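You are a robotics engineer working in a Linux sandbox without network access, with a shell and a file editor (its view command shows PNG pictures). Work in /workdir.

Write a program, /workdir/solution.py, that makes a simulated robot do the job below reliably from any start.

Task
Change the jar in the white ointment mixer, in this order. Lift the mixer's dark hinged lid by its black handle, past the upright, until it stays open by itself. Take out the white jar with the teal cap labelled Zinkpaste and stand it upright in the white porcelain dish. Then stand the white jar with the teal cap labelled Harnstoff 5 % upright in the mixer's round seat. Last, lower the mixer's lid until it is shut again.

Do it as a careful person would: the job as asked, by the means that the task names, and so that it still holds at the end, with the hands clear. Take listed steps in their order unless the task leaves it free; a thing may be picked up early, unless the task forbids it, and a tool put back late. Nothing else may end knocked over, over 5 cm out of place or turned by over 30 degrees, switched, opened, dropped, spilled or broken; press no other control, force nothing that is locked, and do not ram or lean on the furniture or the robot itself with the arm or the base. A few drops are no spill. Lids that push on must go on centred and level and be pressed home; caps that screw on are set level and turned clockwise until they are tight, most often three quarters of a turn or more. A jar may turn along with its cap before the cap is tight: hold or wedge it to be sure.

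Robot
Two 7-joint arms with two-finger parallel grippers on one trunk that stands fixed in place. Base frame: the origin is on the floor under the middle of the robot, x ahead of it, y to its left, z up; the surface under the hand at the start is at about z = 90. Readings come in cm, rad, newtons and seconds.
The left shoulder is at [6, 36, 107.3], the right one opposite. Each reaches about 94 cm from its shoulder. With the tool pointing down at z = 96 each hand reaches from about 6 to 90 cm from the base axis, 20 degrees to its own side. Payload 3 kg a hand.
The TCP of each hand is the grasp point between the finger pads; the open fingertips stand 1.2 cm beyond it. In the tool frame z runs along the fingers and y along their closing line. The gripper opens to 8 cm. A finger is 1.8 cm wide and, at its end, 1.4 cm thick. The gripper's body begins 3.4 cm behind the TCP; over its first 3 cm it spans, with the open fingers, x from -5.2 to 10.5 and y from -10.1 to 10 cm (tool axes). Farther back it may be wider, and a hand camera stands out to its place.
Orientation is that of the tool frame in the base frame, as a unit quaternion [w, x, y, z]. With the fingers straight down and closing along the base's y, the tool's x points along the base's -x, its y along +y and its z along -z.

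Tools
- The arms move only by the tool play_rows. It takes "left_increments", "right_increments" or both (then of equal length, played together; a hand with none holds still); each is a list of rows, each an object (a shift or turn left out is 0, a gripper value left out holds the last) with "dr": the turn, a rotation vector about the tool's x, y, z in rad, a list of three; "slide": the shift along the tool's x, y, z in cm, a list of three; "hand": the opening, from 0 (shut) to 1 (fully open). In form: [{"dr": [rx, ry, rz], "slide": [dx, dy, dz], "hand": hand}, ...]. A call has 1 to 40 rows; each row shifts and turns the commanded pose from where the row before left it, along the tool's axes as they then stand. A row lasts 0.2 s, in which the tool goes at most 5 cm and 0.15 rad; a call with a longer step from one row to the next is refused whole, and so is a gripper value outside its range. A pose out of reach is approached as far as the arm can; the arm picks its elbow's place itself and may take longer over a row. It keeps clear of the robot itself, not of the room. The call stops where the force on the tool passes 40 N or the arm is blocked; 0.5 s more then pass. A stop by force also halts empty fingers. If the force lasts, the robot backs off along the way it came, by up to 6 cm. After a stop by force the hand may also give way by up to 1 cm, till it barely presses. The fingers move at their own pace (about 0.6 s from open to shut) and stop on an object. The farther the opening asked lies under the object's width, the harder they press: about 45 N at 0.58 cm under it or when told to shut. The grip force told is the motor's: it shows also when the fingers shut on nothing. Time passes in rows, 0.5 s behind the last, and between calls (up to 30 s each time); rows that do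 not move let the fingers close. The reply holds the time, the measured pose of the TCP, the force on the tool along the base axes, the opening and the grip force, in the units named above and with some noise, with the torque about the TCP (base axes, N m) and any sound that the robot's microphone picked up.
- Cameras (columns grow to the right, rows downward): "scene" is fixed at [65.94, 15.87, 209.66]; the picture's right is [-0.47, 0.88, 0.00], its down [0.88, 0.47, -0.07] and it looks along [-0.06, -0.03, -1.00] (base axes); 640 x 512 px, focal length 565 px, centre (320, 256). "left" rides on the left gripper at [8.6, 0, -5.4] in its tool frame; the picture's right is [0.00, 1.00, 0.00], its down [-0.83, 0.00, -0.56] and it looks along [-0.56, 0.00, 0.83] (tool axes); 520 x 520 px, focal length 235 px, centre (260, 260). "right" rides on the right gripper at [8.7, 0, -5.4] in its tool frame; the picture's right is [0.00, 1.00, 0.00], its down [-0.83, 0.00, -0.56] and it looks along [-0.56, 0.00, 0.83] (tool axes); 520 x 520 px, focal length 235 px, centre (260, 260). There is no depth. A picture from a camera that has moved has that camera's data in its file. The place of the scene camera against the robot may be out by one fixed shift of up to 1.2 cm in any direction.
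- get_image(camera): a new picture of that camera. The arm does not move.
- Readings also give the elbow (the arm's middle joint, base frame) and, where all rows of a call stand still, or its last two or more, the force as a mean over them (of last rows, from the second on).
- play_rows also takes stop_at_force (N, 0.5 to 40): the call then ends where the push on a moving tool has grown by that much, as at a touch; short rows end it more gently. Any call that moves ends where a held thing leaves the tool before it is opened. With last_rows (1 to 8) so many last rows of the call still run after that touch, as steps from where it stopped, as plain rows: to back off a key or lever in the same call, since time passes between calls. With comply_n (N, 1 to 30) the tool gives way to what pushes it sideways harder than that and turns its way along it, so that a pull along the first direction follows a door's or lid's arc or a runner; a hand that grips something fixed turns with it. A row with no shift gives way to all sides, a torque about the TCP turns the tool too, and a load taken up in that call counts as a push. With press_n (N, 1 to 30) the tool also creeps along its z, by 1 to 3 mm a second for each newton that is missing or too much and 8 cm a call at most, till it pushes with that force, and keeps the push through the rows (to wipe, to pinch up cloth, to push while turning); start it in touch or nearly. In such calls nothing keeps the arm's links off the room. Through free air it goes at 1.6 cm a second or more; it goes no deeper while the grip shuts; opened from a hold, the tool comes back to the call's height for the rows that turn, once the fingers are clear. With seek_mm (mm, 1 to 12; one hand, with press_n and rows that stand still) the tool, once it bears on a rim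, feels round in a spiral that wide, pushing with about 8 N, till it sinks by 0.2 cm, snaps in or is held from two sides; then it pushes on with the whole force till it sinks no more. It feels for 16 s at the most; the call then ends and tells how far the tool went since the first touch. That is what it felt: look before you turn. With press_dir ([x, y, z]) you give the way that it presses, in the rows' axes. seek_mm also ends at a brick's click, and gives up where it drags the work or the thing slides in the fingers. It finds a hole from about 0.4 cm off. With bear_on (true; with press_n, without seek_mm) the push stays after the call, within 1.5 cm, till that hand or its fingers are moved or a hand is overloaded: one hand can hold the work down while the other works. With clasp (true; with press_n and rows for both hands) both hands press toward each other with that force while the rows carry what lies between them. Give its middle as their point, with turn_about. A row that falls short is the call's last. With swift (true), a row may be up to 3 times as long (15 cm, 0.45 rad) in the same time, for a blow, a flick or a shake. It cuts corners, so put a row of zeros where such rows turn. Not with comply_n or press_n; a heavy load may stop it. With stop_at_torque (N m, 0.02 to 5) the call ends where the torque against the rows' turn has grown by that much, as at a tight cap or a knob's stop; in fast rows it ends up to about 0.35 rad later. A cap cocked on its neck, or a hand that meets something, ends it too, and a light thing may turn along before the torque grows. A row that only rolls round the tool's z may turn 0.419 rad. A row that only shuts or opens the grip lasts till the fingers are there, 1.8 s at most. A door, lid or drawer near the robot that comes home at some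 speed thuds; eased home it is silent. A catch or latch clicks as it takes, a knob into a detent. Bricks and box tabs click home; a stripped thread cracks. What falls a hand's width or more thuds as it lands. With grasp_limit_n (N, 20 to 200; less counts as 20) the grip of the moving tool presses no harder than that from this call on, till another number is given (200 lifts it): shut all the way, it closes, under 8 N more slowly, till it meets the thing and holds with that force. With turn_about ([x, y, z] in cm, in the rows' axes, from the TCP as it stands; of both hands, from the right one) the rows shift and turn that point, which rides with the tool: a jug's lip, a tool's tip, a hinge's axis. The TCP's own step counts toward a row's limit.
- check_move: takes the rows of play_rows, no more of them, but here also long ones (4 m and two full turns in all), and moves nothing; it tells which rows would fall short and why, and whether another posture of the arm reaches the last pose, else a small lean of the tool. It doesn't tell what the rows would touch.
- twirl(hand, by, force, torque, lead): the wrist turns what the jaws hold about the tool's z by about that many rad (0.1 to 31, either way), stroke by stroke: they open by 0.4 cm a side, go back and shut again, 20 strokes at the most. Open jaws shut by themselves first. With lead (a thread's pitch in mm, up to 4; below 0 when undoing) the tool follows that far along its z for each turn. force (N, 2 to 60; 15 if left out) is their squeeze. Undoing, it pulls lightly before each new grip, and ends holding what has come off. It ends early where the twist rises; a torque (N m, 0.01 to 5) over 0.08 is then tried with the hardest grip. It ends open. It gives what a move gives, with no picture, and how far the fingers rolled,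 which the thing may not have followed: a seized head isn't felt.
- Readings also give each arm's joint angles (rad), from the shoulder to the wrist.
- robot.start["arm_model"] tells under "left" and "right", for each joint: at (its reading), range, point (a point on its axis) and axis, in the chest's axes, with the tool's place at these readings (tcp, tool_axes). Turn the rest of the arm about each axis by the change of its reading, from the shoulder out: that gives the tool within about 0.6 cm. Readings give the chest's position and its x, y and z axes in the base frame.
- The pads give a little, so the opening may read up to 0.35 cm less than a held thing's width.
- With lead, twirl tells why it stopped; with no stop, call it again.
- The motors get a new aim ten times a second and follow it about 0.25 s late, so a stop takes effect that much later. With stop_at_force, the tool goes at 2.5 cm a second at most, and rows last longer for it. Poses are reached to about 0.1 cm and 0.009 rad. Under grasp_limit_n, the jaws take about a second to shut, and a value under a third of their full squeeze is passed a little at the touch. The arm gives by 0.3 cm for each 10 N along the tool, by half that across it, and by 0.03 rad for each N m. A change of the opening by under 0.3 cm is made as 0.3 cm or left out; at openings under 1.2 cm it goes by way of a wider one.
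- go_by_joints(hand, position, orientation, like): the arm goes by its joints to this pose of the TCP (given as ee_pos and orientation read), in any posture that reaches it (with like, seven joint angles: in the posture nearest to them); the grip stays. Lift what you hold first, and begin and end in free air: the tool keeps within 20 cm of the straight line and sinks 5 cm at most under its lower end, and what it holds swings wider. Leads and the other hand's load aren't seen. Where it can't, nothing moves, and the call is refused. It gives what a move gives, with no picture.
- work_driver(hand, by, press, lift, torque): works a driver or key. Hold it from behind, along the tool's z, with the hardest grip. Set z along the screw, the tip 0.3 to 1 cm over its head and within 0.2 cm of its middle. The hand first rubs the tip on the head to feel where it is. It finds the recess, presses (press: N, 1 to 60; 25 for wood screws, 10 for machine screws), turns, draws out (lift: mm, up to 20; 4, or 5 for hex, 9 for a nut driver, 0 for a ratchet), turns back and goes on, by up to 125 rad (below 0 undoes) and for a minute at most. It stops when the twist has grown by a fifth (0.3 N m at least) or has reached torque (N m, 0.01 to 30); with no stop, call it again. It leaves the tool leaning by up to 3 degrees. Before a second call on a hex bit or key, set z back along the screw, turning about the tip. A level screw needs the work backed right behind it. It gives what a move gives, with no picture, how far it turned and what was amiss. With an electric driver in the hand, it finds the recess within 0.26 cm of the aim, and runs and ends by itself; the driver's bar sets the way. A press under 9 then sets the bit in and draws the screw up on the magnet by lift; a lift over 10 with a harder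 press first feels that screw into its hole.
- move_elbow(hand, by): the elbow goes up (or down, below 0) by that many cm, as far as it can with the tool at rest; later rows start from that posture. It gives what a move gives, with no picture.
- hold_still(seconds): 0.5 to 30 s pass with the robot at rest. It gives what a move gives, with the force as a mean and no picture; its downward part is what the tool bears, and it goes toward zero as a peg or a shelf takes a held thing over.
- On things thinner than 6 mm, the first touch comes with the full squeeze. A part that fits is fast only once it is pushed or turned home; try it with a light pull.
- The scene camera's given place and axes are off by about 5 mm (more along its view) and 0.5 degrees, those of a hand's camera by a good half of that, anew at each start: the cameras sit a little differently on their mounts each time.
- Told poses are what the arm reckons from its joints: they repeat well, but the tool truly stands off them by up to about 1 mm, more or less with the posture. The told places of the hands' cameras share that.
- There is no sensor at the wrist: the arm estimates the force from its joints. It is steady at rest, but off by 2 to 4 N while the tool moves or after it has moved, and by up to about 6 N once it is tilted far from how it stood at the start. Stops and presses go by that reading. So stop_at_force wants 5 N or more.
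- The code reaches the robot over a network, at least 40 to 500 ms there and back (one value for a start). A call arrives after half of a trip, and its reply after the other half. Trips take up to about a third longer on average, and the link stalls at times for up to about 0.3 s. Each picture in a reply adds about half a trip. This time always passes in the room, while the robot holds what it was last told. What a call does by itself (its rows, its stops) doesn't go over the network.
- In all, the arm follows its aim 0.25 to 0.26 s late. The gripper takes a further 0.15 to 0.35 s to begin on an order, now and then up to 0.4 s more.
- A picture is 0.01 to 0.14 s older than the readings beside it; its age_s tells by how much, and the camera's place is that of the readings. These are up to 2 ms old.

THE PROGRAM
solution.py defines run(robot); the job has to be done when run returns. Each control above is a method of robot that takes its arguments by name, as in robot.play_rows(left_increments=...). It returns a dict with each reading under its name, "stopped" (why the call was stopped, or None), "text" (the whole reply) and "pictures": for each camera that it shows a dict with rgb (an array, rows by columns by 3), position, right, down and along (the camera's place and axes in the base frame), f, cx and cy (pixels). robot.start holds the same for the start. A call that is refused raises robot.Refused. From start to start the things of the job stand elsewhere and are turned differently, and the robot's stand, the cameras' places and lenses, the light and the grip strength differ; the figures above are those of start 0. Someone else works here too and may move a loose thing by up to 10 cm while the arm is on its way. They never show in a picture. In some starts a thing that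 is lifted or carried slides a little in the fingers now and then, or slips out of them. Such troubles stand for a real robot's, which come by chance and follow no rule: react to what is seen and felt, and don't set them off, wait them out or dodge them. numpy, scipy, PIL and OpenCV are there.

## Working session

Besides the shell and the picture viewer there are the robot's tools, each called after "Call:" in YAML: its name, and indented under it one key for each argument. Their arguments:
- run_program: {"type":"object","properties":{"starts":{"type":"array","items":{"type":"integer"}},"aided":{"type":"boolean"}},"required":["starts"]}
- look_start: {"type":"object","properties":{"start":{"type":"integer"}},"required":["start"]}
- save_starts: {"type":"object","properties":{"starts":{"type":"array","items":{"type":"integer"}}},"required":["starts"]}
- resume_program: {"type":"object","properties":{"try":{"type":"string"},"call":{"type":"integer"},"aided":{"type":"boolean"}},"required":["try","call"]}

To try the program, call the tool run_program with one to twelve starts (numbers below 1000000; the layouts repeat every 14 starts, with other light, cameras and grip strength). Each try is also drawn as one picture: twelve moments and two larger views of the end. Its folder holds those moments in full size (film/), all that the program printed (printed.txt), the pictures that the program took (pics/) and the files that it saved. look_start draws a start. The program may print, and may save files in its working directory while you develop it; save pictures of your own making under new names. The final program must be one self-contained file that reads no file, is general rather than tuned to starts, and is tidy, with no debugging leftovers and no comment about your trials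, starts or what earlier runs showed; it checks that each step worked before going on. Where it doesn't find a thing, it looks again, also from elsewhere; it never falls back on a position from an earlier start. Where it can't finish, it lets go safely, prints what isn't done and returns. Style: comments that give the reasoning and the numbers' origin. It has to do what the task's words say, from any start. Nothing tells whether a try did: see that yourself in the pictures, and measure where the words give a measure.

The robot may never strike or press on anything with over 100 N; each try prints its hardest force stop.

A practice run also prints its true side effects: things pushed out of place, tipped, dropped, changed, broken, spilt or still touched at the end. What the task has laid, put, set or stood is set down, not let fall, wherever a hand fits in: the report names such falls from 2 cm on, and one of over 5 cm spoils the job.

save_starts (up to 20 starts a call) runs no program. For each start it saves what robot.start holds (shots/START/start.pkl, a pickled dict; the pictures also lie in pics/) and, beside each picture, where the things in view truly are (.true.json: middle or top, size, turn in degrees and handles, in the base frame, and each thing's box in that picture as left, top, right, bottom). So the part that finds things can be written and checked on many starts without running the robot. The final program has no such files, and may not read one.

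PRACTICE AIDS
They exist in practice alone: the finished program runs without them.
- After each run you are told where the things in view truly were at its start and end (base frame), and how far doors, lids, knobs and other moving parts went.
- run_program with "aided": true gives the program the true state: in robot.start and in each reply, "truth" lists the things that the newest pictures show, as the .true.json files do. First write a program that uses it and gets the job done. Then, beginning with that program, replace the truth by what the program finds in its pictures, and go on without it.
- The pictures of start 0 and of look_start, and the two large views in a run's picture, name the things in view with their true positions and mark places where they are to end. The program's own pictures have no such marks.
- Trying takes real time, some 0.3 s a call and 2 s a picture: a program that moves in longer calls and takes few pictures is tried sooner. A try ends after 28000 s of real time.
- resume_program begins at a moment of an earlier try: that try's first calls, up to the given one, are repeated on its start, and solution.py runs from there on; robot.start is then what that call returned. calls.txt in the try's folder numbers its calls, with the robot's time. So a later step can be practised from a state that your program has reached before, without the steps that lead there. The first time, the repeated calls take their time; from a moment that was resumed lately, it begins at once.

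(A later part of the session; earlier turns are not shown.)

View /workdir/pics/a.png

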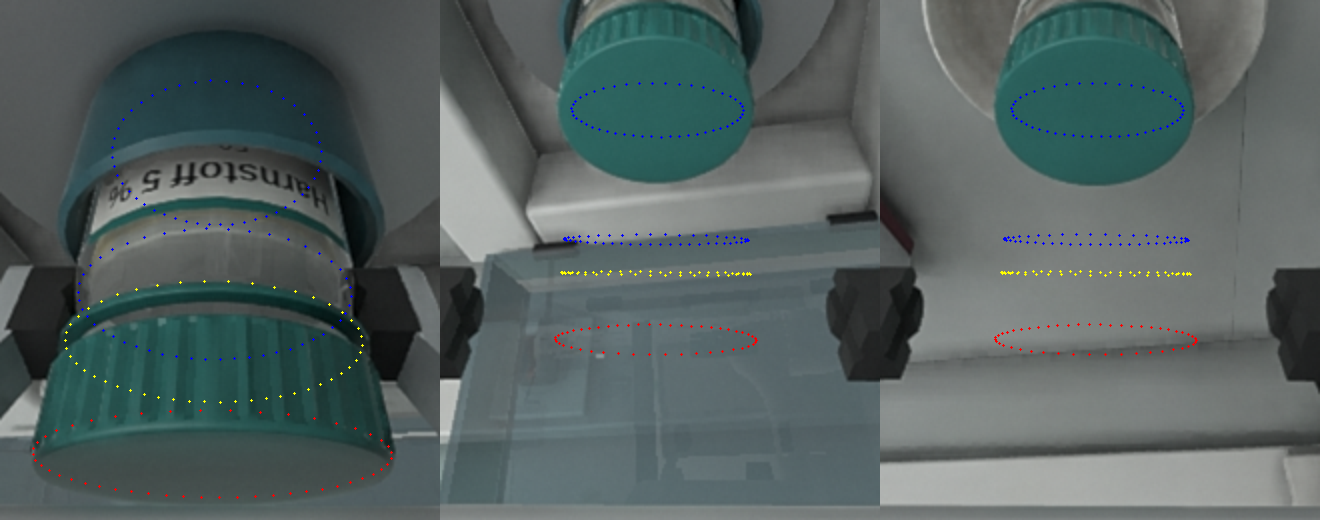

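```bash
cd /workdir/dev; wc -l p1.py p2.py; cat mk.sh; cat p1.py
```

```text
  515 p1.py
  653 p2.py
 1168 total
#!/bin/bash
cd /workdir/dev; cat "$@" > /workdir/solution.py
"""Change the jar in the ointment mixer: open the lid, stand the old jar in the dish, seat the new one, shut the lid.

Every place comes from the pictures: the outline of a simple solid of known size is fitted to the edges that a
camera shows. Lengths are in cm, angles in degrees, forces in newtons.
"""
import cv2
import numpy as np
from scipy.optimize import minimize
from scipy.spatial.transform import Rotation

X, Y, Z = np.eye(3)


# ---------------------------------------------------------------- geometry

def turn(axis, degrees):
    return Rotation.from_rotvec(np.asarray(axis, float) * np.radians(degrees)).as_matrix()


def leaning(tilt, heading=0.0):
    """Tool axes with the fingers swung forward from straight down by tilt, the camera on the near, low side."""
    return turn(Z, heading) @ turn(Y, -tilt) @ np.diag([-1.0, 1.0, -1.0])


def tilt_of(axes):
    """How far the fingers are from pointing straight down."""
    return np.degrees(np.arccos(np.clip(-axes[2, 2], -1, 1)))


def strides(way, step, swing):
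    """Poses at most step cm and swing rad apart, on straight lines from each pose of the way to the next."""
    poses = [way[0]]
    for (position, axes), (goal, goal_axes) in zip(way, way[1:]):
        spin = Rotation.from_matrix(axes.T @ goal_axes).as_rotvec()
        n = int(np.ceil(max(np.linalg.norm(goal - position) / step, np.linalg.norm(spin) / swing) - 1e-6))
        poses += [(position + k / n * (goal - position), axes @ Rotation.from_rotvec(k / n * spin).as_matrix())
                  for k in range(1, n + 1)]
    return poses


def unit(vector):
    return vector / np.linalg.norm(vector, axis=-1, keepdims=True)


def bearing(vector):
    return np.degrees(np.arctan2(vector[1], vector[0]))


def apart(a, b):
    """Distance in plan."""
    return float(np.hypot(a[0] - b[0], a[1] - b[1]))


def box(xs, ys, zs):
    return np.array([[x, y, z] for x in xs for y in ys for z in zs], float)


def rings(*levels, n=48):
    """Points on circles about z, each given as (radius, z)."""
    a = np.arange(n) * 2 * np.pi / n
    return np.vstack([np.column_stack([r * np.cos(a), r * np.sin(a), np.full(n, z)]) for r, z in levels])


# ---------------------------------------------------------------- the things' own sizes, measured off pictures

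BENCH = 90.0        # nominal height of the work top; the mixer, once found, gives the true one

# Mixer axes: origin in the middle of the hinge, x from its front to its back, y along the hinge, z up.
HINGE_HEIGHT = 15.5
HOOD = box([-22, 0], [-11.95, 11.95], [-0.4, 5.55])     # the lid is a box of 0.5 cm sheet, open below
HOOD_EDGE = np.array([-22, 0, 5.55])                    # its upper front edge
HOOD_WALL = np.array([-18.5, 11.72, 0.4])               # a place to pinch its left wall
BAR, BAR_RADIUS = np.array([-19.5, 0, 8.5]), 0.5        # the handle's bar
BAR_SOLID = BAR + rings((0.2, -4.4), (0.48, -3.95), (0.48, 3.95), (0.2, 4.4), n=16)[:, [0, 2, 1]]
FULLY_OPEN = 100.0
KEYS = [("green", box([-26.27, -24.63], [-3.42, -0.58], [-5.5, -5.0])),     # START
        ("red", box([-26.27, -24.63], [-7.92, -5.08], [-5.5, -5.0])),       # STOP
        ("red", box([-26.88, -24.02], [-12.35, -10.75], [-5.5, -4.9]))]     # power switch
SEAT, SEAT_DEPTH = np.array([-12, 0, -3.8]), 3.1        # the middle of the floor of the round cup, in a square well
RIM = -0.5                                              # the top of the housing round that well
# What the hand has to keep off, as (low corner, high corner).
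FIXTURES = np.array([([-28.5, -14, -16], [-22.5, 14, -4.6]),    # key panel
                     ([-31, -8, -12], [-28, -4, -7]),           # time dial
                     ([-22.5, -14, -16], [1.5, 14, -4.1]),      # housing up to the turntable
                     ([-22.7, -14, -16], [-20.4, 14, RIM]),     # the well's four walls
                     ([-3.5, -14, -16], [1.5, 14, RIM]),
                     ([-22.7, -14, -16], [1.5, -9, RIM]),
                     ([-22.7, 9, -16], [1.5, 14, RIM]),
                     ([-0.5, -12, 0], [13, 12, 23]),            # open lid
                     ([1.5, -99, 31.5], [25, 99, 60]),          # wall shelf with its brackets
                     ([-99, -99, -30], [99, 99, -15.5])])       # work top

# Jar axes: origin in the middle of the top of the cap, z up.
JAR_HEIGHT, JAR_RADIUS = 7.53, 2.98
CAP = rings((2.88, 0), (2.98, -0.15), (2.98, -1.5), (2.9, -2.0))
JAR = rings((JAR_RADIUS, 0), (JAR_RADIUS, -JAR_HEIGHT), n=16)

# The dish's place is the middle of its flat floor, which is just as wide as a jar.
DISH_FLOOR, DISH_DEPTH, DISH_RADIUS = 0.7, 3.55, 5.92
DISH_RIM = rings((DISH_RADIUS, DISH_DEPTH), (DISH_RADIUS, DISH_DEPTH - 0.15))

# The hand in tool axes, from the robot's description and from pictures of it.
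TIP = 1.2           # the fingertips stand this far beyond the TCP
PAD = 0.3           # and the middles of the pads this far
PALM = 3.4          # the gripper's body begins this far behind it
FINGER = 0.95       # half a finger's width
CAMERA_AT = np.array([8.572, 0.0, -5.402])
CAMERA_AXES = np.array([[0, -0.827, -0.5622], [1, 0, 0], [0, -0.5622, 0.827]])
OPEN_PAD = np.array([[0.9, 4.88, 0.94], [0.9, 4.9, -0.46], [-0.9, 4.81, -0.53], [-0.9, 4.0, -0.5],
                     [-0.9, 4.01, 0.9], [-0.9, 4.08, 1.32], [0.9, 3.82, 0.92]])
OPEN_FINGERS = box([-0.9, 0, 0.9], [-5.3, -4.65, -4, 4, 4.65, 5.3], [TIP, -0.5])
HAND = np.vstack([box([-2.2, 2.2], np.linspace(-10.1, 10.1, 9), [-PALM, -10]),      # body
                  box([-5.3], [-1.7, 1.7], [-4.7, -8.2]),                           # its plug
                  box([7.5, 9.3, 11.2], [-1.3, 1.3], [-4.9, -8.2]),                 # camera
                  box([-1, 1], [-6.6, 6.6], [-2.4]),                                # open fingers' knuckles
                  rings((5.5, -12), (5.5, -20), (5.5, -28), n=8)])                  # wrist
SHOULDER = np.array([6.0, 36.0, 107.3])
# The arm's last joint axis passes 8.8 cm beside its wrist centre, 20.7 cm behind the TCP. Stretched, the wrist
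# centre is 71.9 cm from the shoulder; the last centimetre is left unused, for the arm tracks badly there.
WRIST_BACK, WRIST_ASIDE, ARM_LENGTH = 20.7, 8.8, 71.0


class Trouble(Exception):
    """A step cannot be finished."""


class Dropped(Exception):
    """The jar has left the fingers."""


# ---------------------------------------------------------------- pictures

def white_gains(rgb):
    """Channel gains that undo a camera's colour cast: most of this room is grey or white."""
    px = cv2.GaussianBlur(rgb.astype(np.float32), (0, 0), 1.0).reshape(-1, 3)
    px = px[(px[:, 1] > 60) & (px.max(1) < 245)]
    return (1 / np.median(px / px[:, 1:2], 0)).astype(np.float32)


class View:
    """A picture with its camera's geometry and with maps in which one kind of thing stands out."""

    def __init__(self, picture, gains, mount=None):
        roll, shift = mount or (np.eye(3), np.zeros(3))
        told = np.column_stack([picture["right"], picture["down"], picture["along"]])
        self.axes = told @ roll
        self.eye = np.asarray(picture["position"], float) + told @ shift
        self.f = picture["f"]
        self.centre = np.array([picture["cx"], picture["cy"]]) - 0.5
        r, g, b = np.moveaxis(cv2.GaussianBlur(picture["rgb"].astype(np.float32), (0, 0), 0.8) * gains, -1, 0)
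        level = (r + g + b) / 3 + 8
        exposure = float(np.median(level))
        # Linear in the light, so that a blurred edge stays where it is.
        self.light = level / exposure
        self.dark = -self.light
        self.tint = (np.minimum(g, b) - r) / exposure
        self.smoke = (b - g) / exposure - 0.3 * self.light      # the hood is darker and bluer than the wall tiles
        # Independent of the light, for thresholds.
        self.red = (r - np.maximum(g, b)) / level
        self.green = (g - np.maximum(r, b)) / level
        self.teal = (np.minimum(g, b) - r) / level
        self.jade = (2 * g - r - b) / level                     # tells a cap from the bluer seat and hood
        self.cap = (self.jade > 0.37) & (self.teal > 0.3)       # jade is 0.6 on a cap and 0.2 on the seat
        self.free = np.ones(level.shape, np.float32)

    def pixel(self, points):
        c = (np.asarray(points, float) - self.eye) @ self.axes
        return self.centre + self.f * c[..., :2] / np.maximum(c[..., 2:], 0.5)

    def ray(self, pixel):
        return unit(self.axes @ np.append((np.asarray(pixel, float) - self.centre) / self.f, 1.0))

    def on_level(self, pixel, z):
        ray = self.ray(pixel)
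        return self.eye + ray * (z - self.eye[2]) / ray[2]

    def plan(self, xs, ys, z):
        """The brightness on a level grid, NaN where that is not in view."""
        grid = np.stack(np.meshgrid(xs, ys, [z], indexing="ij"), -1)[:, :, 0]
        return sample(np.where(self.free > 0, self.light, np.nan), self.pixel(grid))

    def hide(self, solid):
        """Leave out what lies behind this convex solid."""
        hull = cv2.convexHull(np.clip(self.pixel(solid), -9999, 9999).astype(np.int32))
        cv2.fillConvexPoly(self.free, hull, 0)

    def patches(self, mask, least):
        """Middle and area, in pixels, of each patch of the mask."""
        _, _, stats, middles = cv2.connectedComponentsWithStats((mask & (self.free > 0)).astype(np.uint8))
        return [(m, a) for m, a in zip(middles[1:], stats[1:, cv2.CC_STAT_AREA]) if a >= least]


def sample(image, pixels):
    """The image's values at these places, NaN outside it."""
    p = np.asarray(pixels, np.float32)
    flat = p.reshape(p.shape[0], -1, 2)
    return cv2.remap(image, flat[..., 0], flat[..., 1], cv2.INTER_LINEAR,
                     borderMode=cv2.BORDER_CONSTANT, borderValue=np.nan).reshape(p.shape[:-1])


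class Outline:
    """The outline of a convex solid, body(x), which in image is brighter than its ground by at least step."""

    POINTS = 120

    def __init__(self, view, image, body, step):
        self.view, self.image, self.body, self.step = view, image, body, step

    def search(self, x, reach):
        """Spread points along the outline and find the edge within reach pixels of each."""
        px = self.view.pixel(self.body(x))
        i = cv2.convexHull(px.astype(np.float32), returnPoints=False)[:, 0]
        j = np.roll(i, -1)
        along = np.append(0, np.cumsum(np.linalg.norm(px[j] - px[i], axis=1)))
        s = (np.arange(self.POINTS) + 0.5) * along[-1] / self.POINTS
        k = np.searchsorted(along, s) - 1
        self.i, self.j, self.share = i[k], j[k], ((s - along[k]) / np.diff(along)[k])[:, None]
        d = px[self.j] - px[self.i]
        self.normal = np.column_stack([d[:, 1], -d[:, 0]]) / np.linalg.norm(d, axis=1)[:, None]
        base = self.points(x)
        offsets = np.arange(-reach - 1.5, reach + 1.75, 0.5)
        profile = sample(self.image, base[:, None] + offsets[None, :, None] * self.normal[:, None])
        fall, offsets = np.nan_to_num(profile[:, :-4] - profile[:, 4:]), offsets[2:-2]
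        k = 1 + np.argmax((fall * np.exp(-0.5 * (offsets / reach) ** 2))[:, 1:-1], axis=1)
        a, b, c = (fall[np.arange(len(k)), k + m] for m in (-1, 0, 1))
        shift = offsets[k] + 0.5 * np.clip((c - a) / (2 * np.maximum(2 * b - a - c, 1e-6)), -1, 1)
        self.edge = base + shift[:, None] * self.normal
        self.seen = sample(self.view.free, base) > 0.99
        self.weight = self.seen * np.clip(b / self.step - 0.5, 0, 1)

    def points(self, x):
        px = self.view.pixel(self.body(x))
        return px[self.i] * (1 - self.share) + px[self.j] * self.share

    def residual(self, x):
        return np.sum((self.points(x) - self.edge) * self.normal, axis=1)

    def support(self, x):
        """The share of the visible outline that lies on an edge; a mere scrap of it in view counts for little."""
        hits = (self.weight > 0.5) & (np.abs(self.residual(x)) < 1.5)
        return hits.sum() / max(self.seen.sum(), 0.4 * self.POINTS)


WIDE, NARROW = (12, 10, 6, 4, 2.5, 2.5), (5, 4, 2.5, 2.5)      # search reaches in pixels, round by round


def fit(outlines, start, spread, reaches=WIDE):
    """Robust least squares from start, which is trusted to about spread. Gives x and each outline's support."""
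    start, spread = np.array(start, float), np.array(spread, float)
    x = start

    def residual(v):
        return np.concatenate([o.residual(v) for o in outlines])

    for reach in reaches:
        for o in outlines:
            o.search(x, reach)
        weight, r = np.concatenate([o.weight for o in outlines]), residual(x)
        jac = np.column_stack([(residual(x + 1e-3 * e) - r) / 1e-3 for e in np.diag(spread)])
        dx = np.zeros(len(x))
        for scale in (0.6, 0.4, 0.3, 0.3):
            # Neighbouring points share their errors, so each counts for a fifth.
            w = 0.2 * weight / (1 + ((r + jac @ dx) / (scale * reach)) ** 2) ** 2
            dx = -np.linalg.solve((jac.T * w) @ jac + np.eye(len(x)), (jac.T * w) @ r + (x - start) / spread)
        x = x + dx * spread
    return x, np.array([o.support(x) for o in outlines])


def find_mount(picture, gains):
    """How a hand camera really sits (roll, shift), from where it shows the two open finger pads."""
    view = View(picture, gains)
    view.eye, view.axes = np.zeros(3), np.eye(3)
    pads = [(OPEN_PAD * [1, side, 1] - CAMERA_AT) @ CAMERA_AXES for side in (-1, 1)]
    outlines = [Outline(view, view.dark, lambda x, p=p: (p - x[:3]) @ turn(Z, x[3]), 0.1) for p in pads]
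    for guess in ([0, 0, 0], [0, 0.4, 0.5], [0, -0.4, -0.5], [0.4, 0, 0], [-0.4, 0, 0], [0, 0.4, -0.5], [0, -0.4, 0.5]):
        x, support = fit(outlines, guess + [0], [0.5, 0.5, 0.5, 1], (16, 12, 8, 5, 3, 2.5))
        if support.min() > 0.7:
            return turn(Z, x[3]), x[:3]
    return None


# ---------------------------------------------------------------- finding the things

class Mixer:
    """The mixer's place, as (x, y, z of the hinge, heading)."""

    def __init__(self, place):
        self.place = np.array(place, float)
        self.hinge, self.heading = self.place[:3], self.place[3]
        self.axes = turn(Z, self.heading)
        self.bench = self.hinge[2] - HINGE_HEIGHT

    def at(self, points, lid_angle=0.0):
        """Base coordinates of points of the mixer, or of its lid at that angle."""
        return self.hinge + np.asarray(points, float) @ (self.axes @ turn(Y, lid_angle)).T

    def local(self, points):
        return (np.asarray(points, float) - self.hinge) @ self.axes

    def pose(self, point, tilt):
        return self.at(point), leaning(tilt, self.heading)

    def refined(self, views, spread):
        """Fitted to the shut lid, its handle and the keys. Gives the mixer and the support of those five."""
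        parts = [("tint", HOOD, 0.015), ("dark", BAR_SOLID, 0.06)] + [(colour, key, 0.05) for colour, key in KEYS]
        outlines = [Outline(view, getattr(view, image), lambda x, solid=solid: Mixer(x).at(solid), step)
                    for view in views for image, solid, step in parts]
        place, support = fit(outlines, self.place, spread)
        return Mixer(place), support.reshape(len(views), -1).max(0)

    def lid_angle(self, view):
        """The angle at which the hood's outline fits best, None if it fits nowhere."""
        outline = [Outline(view, view.smoke, lambda x: self.at(HOOD, x[0]), 0.025)]
        tries = [fit(outline, [angle], [2], (6, 3)) for angle in np.arange(0, FULLY_OPEN + 1, 2.5)]
        angle, support = fit(outline, max(tries, key=lambda t: t[1][0])[0], [3], NARROW)
        return float(angle[0]) if support[0] > 0.6 else None


def spot_mixer(view):
    """The mixer is known by its row of keys: red, red and green. Gives (support, mixer) for each such row."""
    switch, stop, start = (KEYS[i][1].mean(0) for i in (2, 1, 0))
    level = BENCH + HINGE_HEIGHT + start[2]
    reds = [view.on_level(m, level) for m, _ in view.patches(view.red > 0.15, 12)]
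    greens = [view.on_level(m, level) for m, _ in view.patches(view.green > 0.06, 12)]
    found = []
    for green in greens:
        for red in reds:
            middle = red + (green - red) * apart(stop, switch) / apart(start, switch)
            if abs(apart(green, red) - apart(start, switch)) < 1.5 and any(apart(r, middle) < 1 for r in reds):
                heading = bearing(green - red) - 90
                guess = Mixer([*(green - turn(Z, heading) @ start), heading])
                mixer, support = guess.refined([view], [1.5, 1.5, 0.5, 3])
                if support.mean() > 0.55:
                    found.append((support.mean(), mixer))
    return found


def fit_dish(views, guess, reaches=WIDE):
    """The dish's place from its bright rim, and the rim's support in the last view."""
    outlines = [Outline(view, view.light, lambda x: DISH_RIM + x, 0.04) for view in views]
    place, support = fit(outlines, guess, [1.5, 1.5, 0.05], reaches)
    return place, support[-1]


def spot_dish(view, bench):
    """Gives (support, place) for each bright disc that has the dish's width at the height of its rim."""
    cell, floor = 0.4, bench + DISH_FLOOR
    xs, ys = np.arange(25, 105, cell), np.arange(-70, 70, cell)
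    slope = np.nan_to_num(np.gradient(view.plan(xs, ys, floor + DISH_DEPTH)))
    slope /= np.hypot(*slope) + 0.02        # its direction counts, not the contrast
    offset = cell * np.mgrid[-17:18, -17:18]
    radius = np.hypot(*offset) + 1e-6
    ring = np.exp(-((radius - DISH_RADIUS) / 0.35) ** 2)
    score = -sum(cv2.filter2D(s, -1, ring * o / radius) for s, o in zip(slope, offset)) / ring.sum()
    peaks = np.argwhere((score > 0.2) & (score == cv2.dilate(score, np.ones((11, 11)))))
    fits = [fit_dish([view], [xs[i], ys[j], floor], NARROW) for i, j in peaks]
    return [(support, place) for place, support in fits if support > 0.7]


def is_bare(view, points, bench):
    """Whether the view shows nothing but smooth work top under these points and between them."""
    cell, low, high = 0.4, points[:, :2].min(0) - 2, points[:, :2].max(0) + 2
    light = view.plan(np.arange(low[0], high[0], cell), np.arange(low[1], high[1], cell), bench)
    inside = np.zeros(light.shape, np.uint8)
    cv2.fillConvexPoly(inside, cv2.convexHull(((points[:, :2] - low) / cell)[:, ::-1].astype(np.int32)), 1)
    # The median wipes out the joints of the work top. Shadows are soft: they change by under a tenth in a cell.
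    smooth = cv2.medianBlur(np.nan_to_num(np.log(light), nan=-9), 5)
    contrast = cv2.morphologyEx(smooth, cv2.MORPH_GRADIENT, np.ones((3, 3)))
    return bool(smooth[inside > 0].min() > -2 and contrast[inside > 0].max() < 0.15)


class Jar:
    """A jar's place, as x, y, z of the top of its cap and, unless it stands, its lean as a level rotation vector."""

    def __init__(self, place):
        self.place = np.append(place, [0.0, 0.0])[:5]
        self.top, self.lean = self.place[:3], np.hypot(*self.place[3:])
        if self.lean > 68:          # propped on the seat's or the dish's rim it leans by up to 60; past that it lies
            self.place[3:] *= 90 / self.lean
            self.lean = 90
        self.axes = Rotation.from_rotvec(np.radians([*self.place[3:], 0])).as_matrix()
        self.stands = self.lean < 1

    @staticmethod
    def on(floor):
        return Jar(floor + JAR_HEIGHT * Z)

    def at(self, points):
        return self.top + np.asarray(points, float) @ self.axes.T

    def grasp(self, slant, heading):
        """The hand's pose with the fingers at slant to the jar's axis.

        The deeper the hold, the farther the jar can slide without being lost. The cap has to stay 0.35 cm from the
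        palm, and past 2.7 cm the open fingertips would meet the rim of the dish.
        """
        axes, s = self.axes @ leaning(slant, heading), np.radians(abs(slant))
        depth = min(2.7, (PALM + PAD - 0.35 - JAR_RADIUS * np.sin(s)) / np.cos(s))
        return self.at(-depth * Z) - PAD * axes[:, 2], axes

    def refined(self, views, height_spread=0.1, reaches=WIDE):
        """Fitted to the outline of the teal cap. Gives the jar and that outline's support in each view."""
        outlines = [Outline(view, view.jade, lambda x: Jar(x).at(CAP), 0.1) for view in views]
        spread = [2, 2, height_spread] if self.stands else [2, 2, 2, 20, 20]
        place, support = fit(outlines, self.place[:len(spread)], spread, reaches)
        return Jar(place), support

    def likeness(self, view):
        """From 0 to 1, how well the view has the cap's colour on the cap and not on the body."""
        face = rings((1, 0), (2.2, 0), n=24)
        side = rings(*((JAR_RADIUS, -depth) for depth in (0.4, 1.1, 2.7, 4.2, 5.2, 6.2, 7.2)), n=24)
        points, normals = np.vstack([face, side]), np.vstack([face * 0 + Z, unit(side * [1, 1, 0])])
        px = view.pixel(self.at(points))
        facing = np.sum(unit(view.eye - self.at(points)) * (normals @ self.axes.T), axis=1)
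        weight = np.maximum(facing, 0) * (sample(view.free, px) > 0.99) + 1e-6
        teal, cap = np.nan_to_num(sample(view.cap.astype(np.float32), px)), points[:, 2] > -2
        return np.average(teal[cap], weights=weight[cap]) * (1 - np.average(teal[~cap], weights=weight[~cap]))


def teal_patches(view, level):
    """The points on this level where the view shows a patch of a cap's colour and of about its size."""
    points = [(view.on_level(middle, level), area) for middle, area in view.patches(view.cap, 100)]
    return [point for point, area in points
            if 0.15 < area / np.pi * ((point - view.eye) @ view.axes[:, 2] / (JAR_RADIUS * view.f)) ** 2 < 3]


def spot_jars(view, floor):
    """Gives (support, top) for each jar that stands on this height."""
    fits = [Jar(point + Z).refined([view]) for point in teal_patches(view, floor + JAR_HEIGHT - 1)]
    return [(support[0], jar.top) for jar, support in fits if support[0] > 0.7]


def make_out_jar(views, near, floor):
    """The jar on floor whose cap is near this point, however it lies, from views from several sides. Else None."""
    across = []         # for each view that shows the cap: the projection across the line of sight, and the eye
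    for view in views:
        points = [p for p in teal_patches(view, near[2]) if apart(p, near) < 7]
        if points:
            ray = unit(min(points, key=lambda p: apart(p, near)) - view.eye)
            across.append((np.eye(3) - np.outer(ray, ray), view.eye))
    if len(across) < 2:
        return None
    middle = near + np.linalg.lstsq(sum(a for a, _ in across), sum(a @ (eye - near) for a, eye in across), 1e-3)[0]
    # The cap's outline is much the same from above and from below, so many leans are tried and the colours decide.
    leans = [lean * turn(Z, heading)[:2, 0] for lean in (15, 35, 55, 90) for heading in range(0, 360, 30)]
    # From below only the cap's near side shows, so its middle may be a centimetre or so farther off.
    guesses = [Jar([*(middle + 0.7 * Jar([0, 0, 0, *lean]).axes[:, 2] - lower * Z), *lean])
               for lean in leans for lower in (0, 1, 2)]
    guesses.sort(key=lambda jar: -sum(jar.likeness(view) for view in views))
    fits = [jar.refined(views) for jar in guesses[:12]]
    score, jar = max(((np.mean(support * [jar.likeness(view) for view in views]), jar) for jar, support in fits),
                     key=lambda pair: pair[0])
    globals().get('_log',print)('make_out',score,jar.place,jar.lean) #DEV
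    # The shade in the empty seat is almost a cap's colour, but a jar with its cap there would be sunk in the floor.
    if score < 0.3 or jar.at(JAR)[:, 2].min() < floor - 1.5:
        return None
    return Jar(jar.top) if jar.lean < 6 else jar


class Load:
    """A jar in the fingers: the top of its cap and its axes, both in tool axes.

    The camera rides with the hand, so the ribs, ring and print on the jar's near side stay put in the picture
    unless the jar slides. Between two flat pads it can only shift along them and swing about the closing line.
    """

    def __init__(self, arm, jar, view):
        eye = (view.eye - jar.top) @ jar.axes
        self.side_in_view = np.hypot(eye[0], eye[1]) > 2 * JAR_RADIUS
        round_it = np.radians(bearing(eye) + np.linspace(-55, 55, 45))
        # The cap with its ring, and the top of the label; the neck between them is clear and shows the room.
        levels = [(JAR_RADIUS, d) for d in np.arange(0.1, 2.15, 0.05)] + [(2.88, d) for d in np.arange(3, 4.3, 0.05)]
        skin = np.array([[r * np.cos(a), r * np.sin(a), -d] for r, d in levels for a in round_it])
        centred = [1, 0, 1]             # the closing jaws have drawn the jar to their middle
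        self.top = self.first_top = (jar.top - arm.position) @ arm.axes * centred
        self.axes = self.first_axes = arm.axes.T @ jar.axes
        self.skin = self.at(skin)
        self.slide = np.zeros(3)        # toward the camera, down, and the swing in tens of degrees
        self.pattern = self.read(arm, view, self.slide)

    def at(self, points):
        return self.top + np.asarray(points, float) @ self.axes.T

    def moved(self, points, slide):
        middle, up = self.skin.mean(0), self.first_axes[:, 2]
        return (points - middle) @ turn(Y, 10 * slide[2]).T + middle + slide[0] * np.cross(up, Y) - slide[1] * up

    def read(self, arm, view, slide):
        """Brightness and colour of the skin, each brought to mean 0 and length 1."""
        px = view.pixel(arm.position + self.moved(self.skin, slide) @ arm.axes.T)
        values = np.nan_to_num([np.log(sample(view.light, px)), sample(view.jade, px)])
        values -= values.mean(1, keepdims=True)
        return values / (np.linalg.norm(values, axis=1, keepdims=True) + 1e-9)

    def follow(self, arm, view):
        """Bring top and axes up to date. They stay as they are if the pattern is not to be found."""
        def mismatch(slide):
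            return 1 - np.sum(self.read(arm, view, slide) * self.pattern) / 2

        def settle(start):
            simplex = start + np.vstack([np.zeros(3), np.diag([0.2, 0.08, 0.3])])
            return minimize(mismatch, start, method="Nelder-Mead",
                            options={"initial_simplex": simplex, "xatol": 0.01, "fatol": 1e-3})

        if not self.side_in_view:
            return
        best = settle(self.slide)
        if best.fun > 0.12:
            grid = box([-1.6, -0.8, 0, 0.8], np.arange(-1.5, 4.5, 0.12), np.arange(-3, 3.1, 1))
            best = min([best] + [settle(s) for s in sorted(grid, key=mismatch)[:4]], key=lambda r: r.fun)
        self.fun = best.fun #DEV
        if best.fun < 0.35:
            self.slide = best.x
            self.top = self.moved(self.first_top, best.x)
            self.axes = turn(Y, 10 * best.x[2]) @ self.first_axes
```

```bash
cd /workdir/dev; sed -n 1,330p p2.py
```

```text
# ---------------------------------------------------------------- the arms

class Arm:
    """One arm with its gripper and camera. A pose is (position, axes) of the TCP in the base frame."""

    def __init__(self, robot, side):
        self.robot, self.side = robot, side
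        self.sign = 1 if side == "left" else -1
        self.shoulder = SHOULDER * [1, self.sign, 1]
        self.note(robot.start)
        picture = robot.start["pictures"][side]
        self.gains = white_gains(picture["rgb"])
        self.mount = None
        self.load = None
        self.first_view = self.view(picture)

    def note(self, reply):
        w, x, y, z = reply[self.side + "_orientation"]
        self.position = np.array(reply[self.side + "_ee_pos"], float)
        self.axes = Rotation.from_quat([x, y, z, w]).as_matrix()
        self.width = reply[self.side + "_width"]

    @property
    def pose(self):
        return self.position, self.axes

    def holds(self):
        """Whether the jaws are kept apart by a jar, be it only by its edge."""
        return JAR_RADIUS < self.width < 2 * JAR_RADIUS + 0.7

    def rows(self, way, step, swing):
        poses = strides([self.pose, *way], step, swing)
        return [{"slide": ((q - p) @ a).tolist(), "dr": Rotation.from_matrix(a.T @ b).as_rotvec().tolist()}
                for (p, a), (q, b) in zip(poses, poses[1:])] or [{}]

    def reaches(self, *way):
        """Whether the joints and the other arm allow this way."""
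        try:
            reply = self.robot.check_move(**{self.side + "_increments": self.rows(way, np.inf, 2.0)})
        except self.robot.Refused:
            return False
        return "fall short" not in reply["text"]

    def play(self, rows, **options):
        """True if all rows ran without a stop."""
        for first in range(0, len(rows), 40):
            reply = self.robot.play_rows(**{self.side + "_increments": rows[first:first + 40]}, **options)
            self.note(reply)
            if self.load and abs(self.width - 2 * JAR_RADIUS) > 0.4:
                self.note(self.robot.hold_still(seconds=0.6))       # empty jaws take that long to shut
                if not self.holds():
                    raise Dropped
            if reply["stopped"]:
                return False
        return True

    def move(self, *way, step=4.0, swing=0.12, grip=None, stop=None):
        """Go straight from pose to pose, step cm and swing rad to a row. True unless something stopped the hand."""
        rows = self.rows(way, step, swing)
        if grip is not None:
            rows[0]["hand"] = grip
        return self.play(rows, **({"stop_at_force": stop} if stop else {}))

    def go(self, *way, **options):
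        """A move through free air, which has to arrive."""
        self.move(*way, **options)
        if np.linalg.norm(self.position - way[-1][0]) > 0.3:
            self.move(way[-1], step=1.0, stop=15)
        if np.linalg.norm(self.position - way[-1][0]) > 1.0:
            raise Trouble(f"the {self.side} hand was held up on its way")

    def grip(self, opening, force=200):
        self.play([{"hand": opening}], grasp_limit_n=force)

    def view(self, picture):
        if self.mount is None and self.width > 7.9:
            self.mount = find_mount(picture, self.gains)
        view = View(picture, self.gains, self.mount)
        finger = np.vstack([box([-1.1, 1.1], [-0.1, 1.6], [1.4]), box([-1.2, 1.2], [-0.1, 2.9], [-3.6])])
        solids = [(finger + Y * self.width / 2) * [1, side, 1] for side in (-1, 1)]
        solids.append(box([-2, 2.4], [-10, 10], [-3.3, -8]))
        for solid in solids:
            view.hide(self.position + solid @ self.axes.T)
        return view

    def look(self):
        """A new view. With a jar in the fingers it also shows how that sits in them now."""
        view = self.view(self.robot.get_image(camera=self.side)["pictures"][self.side])
        if self.load:
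            self.load.follow(self, view)
            view.hide(self.position + self.load.at(1.1 * JAR) @ self.axes.T)
        return view

    def line(self, position):
        return bearing(position - self.shoulder)

    def roll(self, position, axes):
        """How far the hand is turned from the arm's own line. The last joint's travel is centred 45 degrees inward."""
        centre = -45 * self.sign
        return (bearing(axes[:, 1]) - 90 - self.line(position) - centre + 180) % 360 - 180 + centre

    def spare_reach(self, position, axes):
        """How much farther the arm could stretch in this pose."""
        to_wrist = position - WRIST_BACK * axes[:, 2] - self.shoulder
        along = to_wrist @ axes[:, 2]
        return ARM_LENGTH - np.hypot(along, np.sqrt(to_wrist @ to_wrist - along ** 2) - WRIST_ASIDE)

    def within_reach(self, position, axes):
        """This pose, drawn in toward the shoulder as far as the arm needs."""
        inward = (self.shoulder - position) * [1, 1, 0] / apart(self.shoulder, position)
        nearer = (position + way * inward for way in np.arange(0, apart(self.shoulder, position), 0.5))
        return next((p for p in nearer if self.spare_reach(p, axes) > 0.5), position), axes


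# ---------------------------------------------------------------- the lid

class Lid:
    """Works the mixer's lid with one arm.

    The gap under the handle's bar, 2.45 cm, takes the two shut fingers (1.9 cm) but not an open pair, and once
    the lid stands up the handle lies behind it, under a shelf. So the shut fingers keep about one tilt all the
    way: they hook under the bar, and as the lid turns the bar rolls round onto their tips. The bar cannot get
    past the tips nor the hood's front edge past the fingers, so the lid is held in both directions.
    """

    TOP = 92.0          # farther on the fingertips lose the bar and the wrist comes within 1 cm of the shelf
    BALANCE = 71.0      # the lid's weight stands over the hinge here, so it stays without being held
    STEEPEST = 142.0    # lid angle plus tilt at which the tips still cover 0.3 cm of the bar

    def __init__(self, arm, mixer):
        self.arm, self.mixer = arm, mixer

    def handle_pose(self, angle, tilt, back=0.0, slack=0.0):
        """The shut fingers on the bar; back draws them out along themselves, slack keeps them off it sideways."""
        axes = leaning(tilt, self.mixer.heading)
        bar = self.mixer.at(BAR, angle)
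        # Across the fingers: beside the bar if the hood's edge leaves room, else just clear of that edge.
        room = (self.mixer.at(HOOD_EDGE, angle) - bar) @ axes[:, 0]
        across = room - FINGER - np.interp(angle + tilt, [130, self.STEEPEST], [0.3, 0.15])
        if across >= FINGER + BAR_RADIUS:
            # Hooked, with the tips 1 cm past the bar; less as the room runs out.
            beyond = min(1.0, 2.5 * (across - FINGER - BAR_RADIUS))
            across = min(across, FINGER + BAR_RADIUS + slack)
        else:
            beyond = -np.sqrt(max(BAR_RADIUS ** 2 - max(abs(across) - FINGER, 0) ** 2, 0))
            across -= slack
        return bar + axes @ [across, 0, beyond - TIP - back], axes

    def handle_tilt(self, angle):
        """The tilt for this lid angle: 50 passes under the shelf, more if the reach asks it. None if none will do."""
        for tilt in np.arange(np.interp(angle, [0, 30], [45, 50]), self.STEEPEST - angle + 0.1, 0.5):
            if self.arm.spare_reach(*self.handle_pose(angle, tilt)) > 0:
                return tilt
        return None

    def handle_arc(self, start, end):
        angles = np.linspace(start, end, 2 + int(abs(end - start) / 1.5))[1:]
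        return [self.handle_pose(angle, self.handle_tilt(angle)) for angle in angles]

    def wall_pose(self, angle, back=0.0):
        """The jaws astride the hood's left wall, tilted so that the hand stays clear of its front wall."""
        axes = leaning(np.interp(angle, [66, FULLY_OPEN], [76, 62]), self.mixer.heading)
        return self.mixer.at(HOOD_WALL, angle) - back * axes[:, 2], axes

    def lookout(self, aside=0.0):
        """Outside the lid's sweep, with all of the hood in view at any angle."""
        return self.mixer.pose([-21, aside, 27], 40)

    def angle(self):
        for aside in (0, -8, 8):
            self.arm.go(self.lookout(aside), grip=0.0)
            angle = self.mixer.lid_angle(self.arm.look())
            if angle is not None:
                return angle
        raise Trouble("the lid is not to be made out")

    def take_handle(self, angle):
        tilt = self.handle_tilt(angle)
        self.arm.go(self.handle_pose(angle, tilt, 6, 0.4), step=3, grip=0.0)
        return self.arm.move(self.handle_pose(angle, tilt, 0.5, 0.4), self.handle_pose(angle, tilt, 0, 0.05),
                             step=0.5, stop=15)

    def leave_handle(self):
        """Straight out along the fingers, until their tips are 1.5 cm clear of the hood's edge."""
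        self.arm.move((self.arm.position - 5 * self.arm.axes[:, 2], self.arm.axes), step=0.5, stop=20)

    def lift(self, angle, top):
        # The catch may take 25 N, which is 30 N square to the sloping fingers; past it the lid takes 3 N.
        free = min(max(angle, 6.0), top)
        if self.take_handle(angle) and self.arm.move(*self.handle_arc(angle, free), step=0.3, stop=34):
            self.arm.move(*self.handle_arc(free, top), step=0.6, stop=20)
        self.leave_handle()

    def lower(self, angle, overshoot):
        # The lid comes to rest on its catch at 2 degrees. The fingertips, 0.5 cm over the hood, then press it
        # home: each degree of overshoot is 0.35 cm, and the arm gives about 0.2 cm for 10 N.
        near = min(angle, 4.0)
        if self.take_handle(angle) and self.arm.move(*self.handle_arc(angle, near), step=0.6, stop=20):
            self.arm.move(*self.handle_arc(near, -overshoot), step=0.15, stop=30)
            self.arm.move(self.handle_pose(0.5, self.handle_tilt(0), 0.5), step=0.5)
        self.leave_handle()

    def guide(self, angle, goal):
        """Turn the lid by its side wall, for the stretch where the handle is out of reach behind it."""
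        arm, gate = self.arm, self.mixer.pose([-19, HOOD_WALL[1], 23], 60)
        arm.go(gate, self.wall_pose(angle, 5), step=2.5, swing=0.07, grip=0.4)
        if arm.move(self.wall_pose(angle), step=0.5, stop=15):
            arm.grip(0.0, 20)
            if 0.15 < arm.width < 0.9:      # the sheet is 0.5 cm thick
                arm.move(*(self.wall_pose(a) for a in np.linspace(angle, goal, 10)[1:]), step=0.5, stop=18)
            arm.grip(0.4)
        arm.move((arm.position - 5 * arm.axes[:, 2], arm.axes), step=1)
        arm.go(gate, step=2.5, swing=0.07)

    def open(self):
        top = next((a for a in np.arange(self.TOP, 0, -1) if self.handle_tilt(a) is not None), 0)
        for _ in range(5):
            angle = self.angle()
            if angle > FULLY_OPEN - 3:
                return
            if angle < min(top - 5, 80):
                self.lift(angle, top)
            elif angle > 60:
                self.guide(angle, FULLY_OPEN - 0.5)     # a stiff hinge holds it short of its stop
            else:
                break
        raise Trouble("the lid does not stay open")

    def shut(self):
        overshoot = 2.5
        for _ in range(6):
            angle = self.angle()
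            if angle < 0.8:
                return
            if angle > self.BALANCE + 6 or self.handle_tilt(angle) is None:
                self.guide(angle, self.BALANCE)
            else:
                self.lower(angle, overshoot)
                overshoot = min(overshoot + 0.7, 4.0)
        raise Trouble("the lid does not shut")


# ---------------------------------------------------------------- the job

HOVER = 9.0             # from this far above, the camera sees a place whole, and the jar clears the dish's rim
HEADROOM = 4.0          # under a carried jar: as far as it can slide before it is lost
# Slants of the fingers to the jar's axis. A small one gives the deepest hold and keeps the camera high, a large one
# reaches farther. A jar on its side is taken with the hand over its cap and stood up with the hand beside it.
SLANTS = (10, 15, 20, 25, 30, 35)
ANY_SLANTS = (10, 25, -10, 35, -25, -40, -55, 45, -65, 55, -75, 65)
# Past these tilts the wrist or the camera would come down on the bench. A jar held at a greater slant is set down
# leaning by the rest, up to 20 degrees; it rights itself from twice that.
FLATTEST = (-55, 45)
STEPS = ["open the lid", "stand the Zinkpaste jar in the dish", "stand the Harnstoff jar in the seat", "shut the lid"]


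def raised(pose, height):
    """The pose that much higher, square to the closing line so that the open fingers stay on their sides of a jar."""
    position, axes = pose
    return position + height * unit(Z - axes[2, 1] * axes[:, 1]), axes


class Job:
    def __init__(self, robot):
        self.robot = robot
        self.arms = [Arm(robot, "left"), Arm(robot, "right")]
        self.arm = self.arms[0]                     # the one at work; the other is parked
        self.scene_gains = white_gains(robot.start["pictures"]["scene"]["rgb"])
        self.mixer = self.dish = None
        self.jar = self.other_jar = None            # the one that is dealt with and the other, as last seen
        self.done = 0

    # ---- moving among the things

    def clearance(self, position, axes, fingers=1):
        """The hand's least distance from all but the jar that it is after, that of the fingers times fingers."""
        if self.mixer is None:
            return np.inf
        points = position + np.vstack([HAND, OPEN_FINGERS]) @ axes.T
        local = self.mixer.local(points)[:, None]
        gaps = np.linalg.norm(np.maximum(np.maximum(FIXTURES[:, 0] - local, local - FIXTURES[:, 1]), 0), axis=2).min(1)
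        rims = [(self.mixer.at(SEAT + SEAT_DEPTH * Z), 3.35, 3.75)]         # middle, inner and outer radius
        rims += [(self.dish + DISH_DEPTH * Z, 5.65, DISH_RADIUS)] if self.dish is not None else []
        rims += [(self.other_jar.top, 0, JAR_RADIUS)] if self.other_jar else []
        for middle, inner, outer in rims:
            x, y, z = (points - middle).T
            radius = np.hypot(x, y)
            gaps = np.minimum(gaps, np.hypot(radius - np.clip(radius, inner, outer), np.maximum(z, 0)))
        return min(gaps[:len(HAND)].min(), fingers * gaps[len(HAND):].min())

    def route(self, start, end):
        """Up, across and down; by way of the bench's front where the straight way would brush the open lid."""
        arm, mixer = self.arm, self.mixer
        (p, a), (q, b) = start, end
        spin = arm.line(q) + arm.roll(q, b) - arm.line(p) - arm.roll(p, a)
        if mixer is None or (apart(p, q) < 2 and np.trace(a.T @ b) > 2.9):
            return [end]
        # An empty hand keeps the height of a loaded one, which takes it over a jar in the seat as well.
        hang = max([5.0] + ([-(arm.load.at(JAR) @ axes[2]).min() for axes in (a, b)] if arm.load else []))
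        over = [np.maximum(mixer.local(point), [-np.inf, -np.inf, RIM + HEADROOM + hang]) for point in (p, q)]
        for limit in (np.inf, -12, -20, -28):
            near = [np.minimum(point, [limit, np.inf, np.inf]) for point in over]
            way = [(over[0], a), (near[0], a), (near[1], b), (over[1], b)]
            if abs(spin) > 120:         # the shorter way round might pass the last joint's stop
                way.insert(2, ((near[0] + near[1]) / 2, turn(Z, spin / 2) @ a))
            way = [arm.within_reach(mixer.at(point), axes) for point, axes in way]
            if min(self.clearance(*pose) for pose in strides(way, 2, 0.15)) > 1.5:
                break
        return way + [end]

    def travel(self, pose):
        """A row takes a jar 2.5 cm and an empty hand 4 cm, but neither by more than half the room that is left.

        The arm stops 0.25 s late, so at that pace a contact stays far under 100 N. An empty hand opens on its way.
        """
        arm = self.arm
        fine, way = strides([arm.pose, *self.route(arm.pose, pose)], 0.5, 0.015), []
        while len(fine) > 1:
            room = min(self.clearance(*ahead) for ahead in fine[:9:4])
            fine = fine[int(np.clip(room, 1, min(5 if arm.load else 8, len(fine) - 1))):]
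            way.append(fine[0])
        arm.go(*way or [pose], grip=None if arm.load else 1.0)

    def park(self):
        """High over the bench's front edge, before its own shoulder, where the arm is in nobody's way."""
        self.travel((np.array([36, 32 * self.arm.sign, BENCH + 48]), leaning(0)))

    def change_to(self, arm):
```

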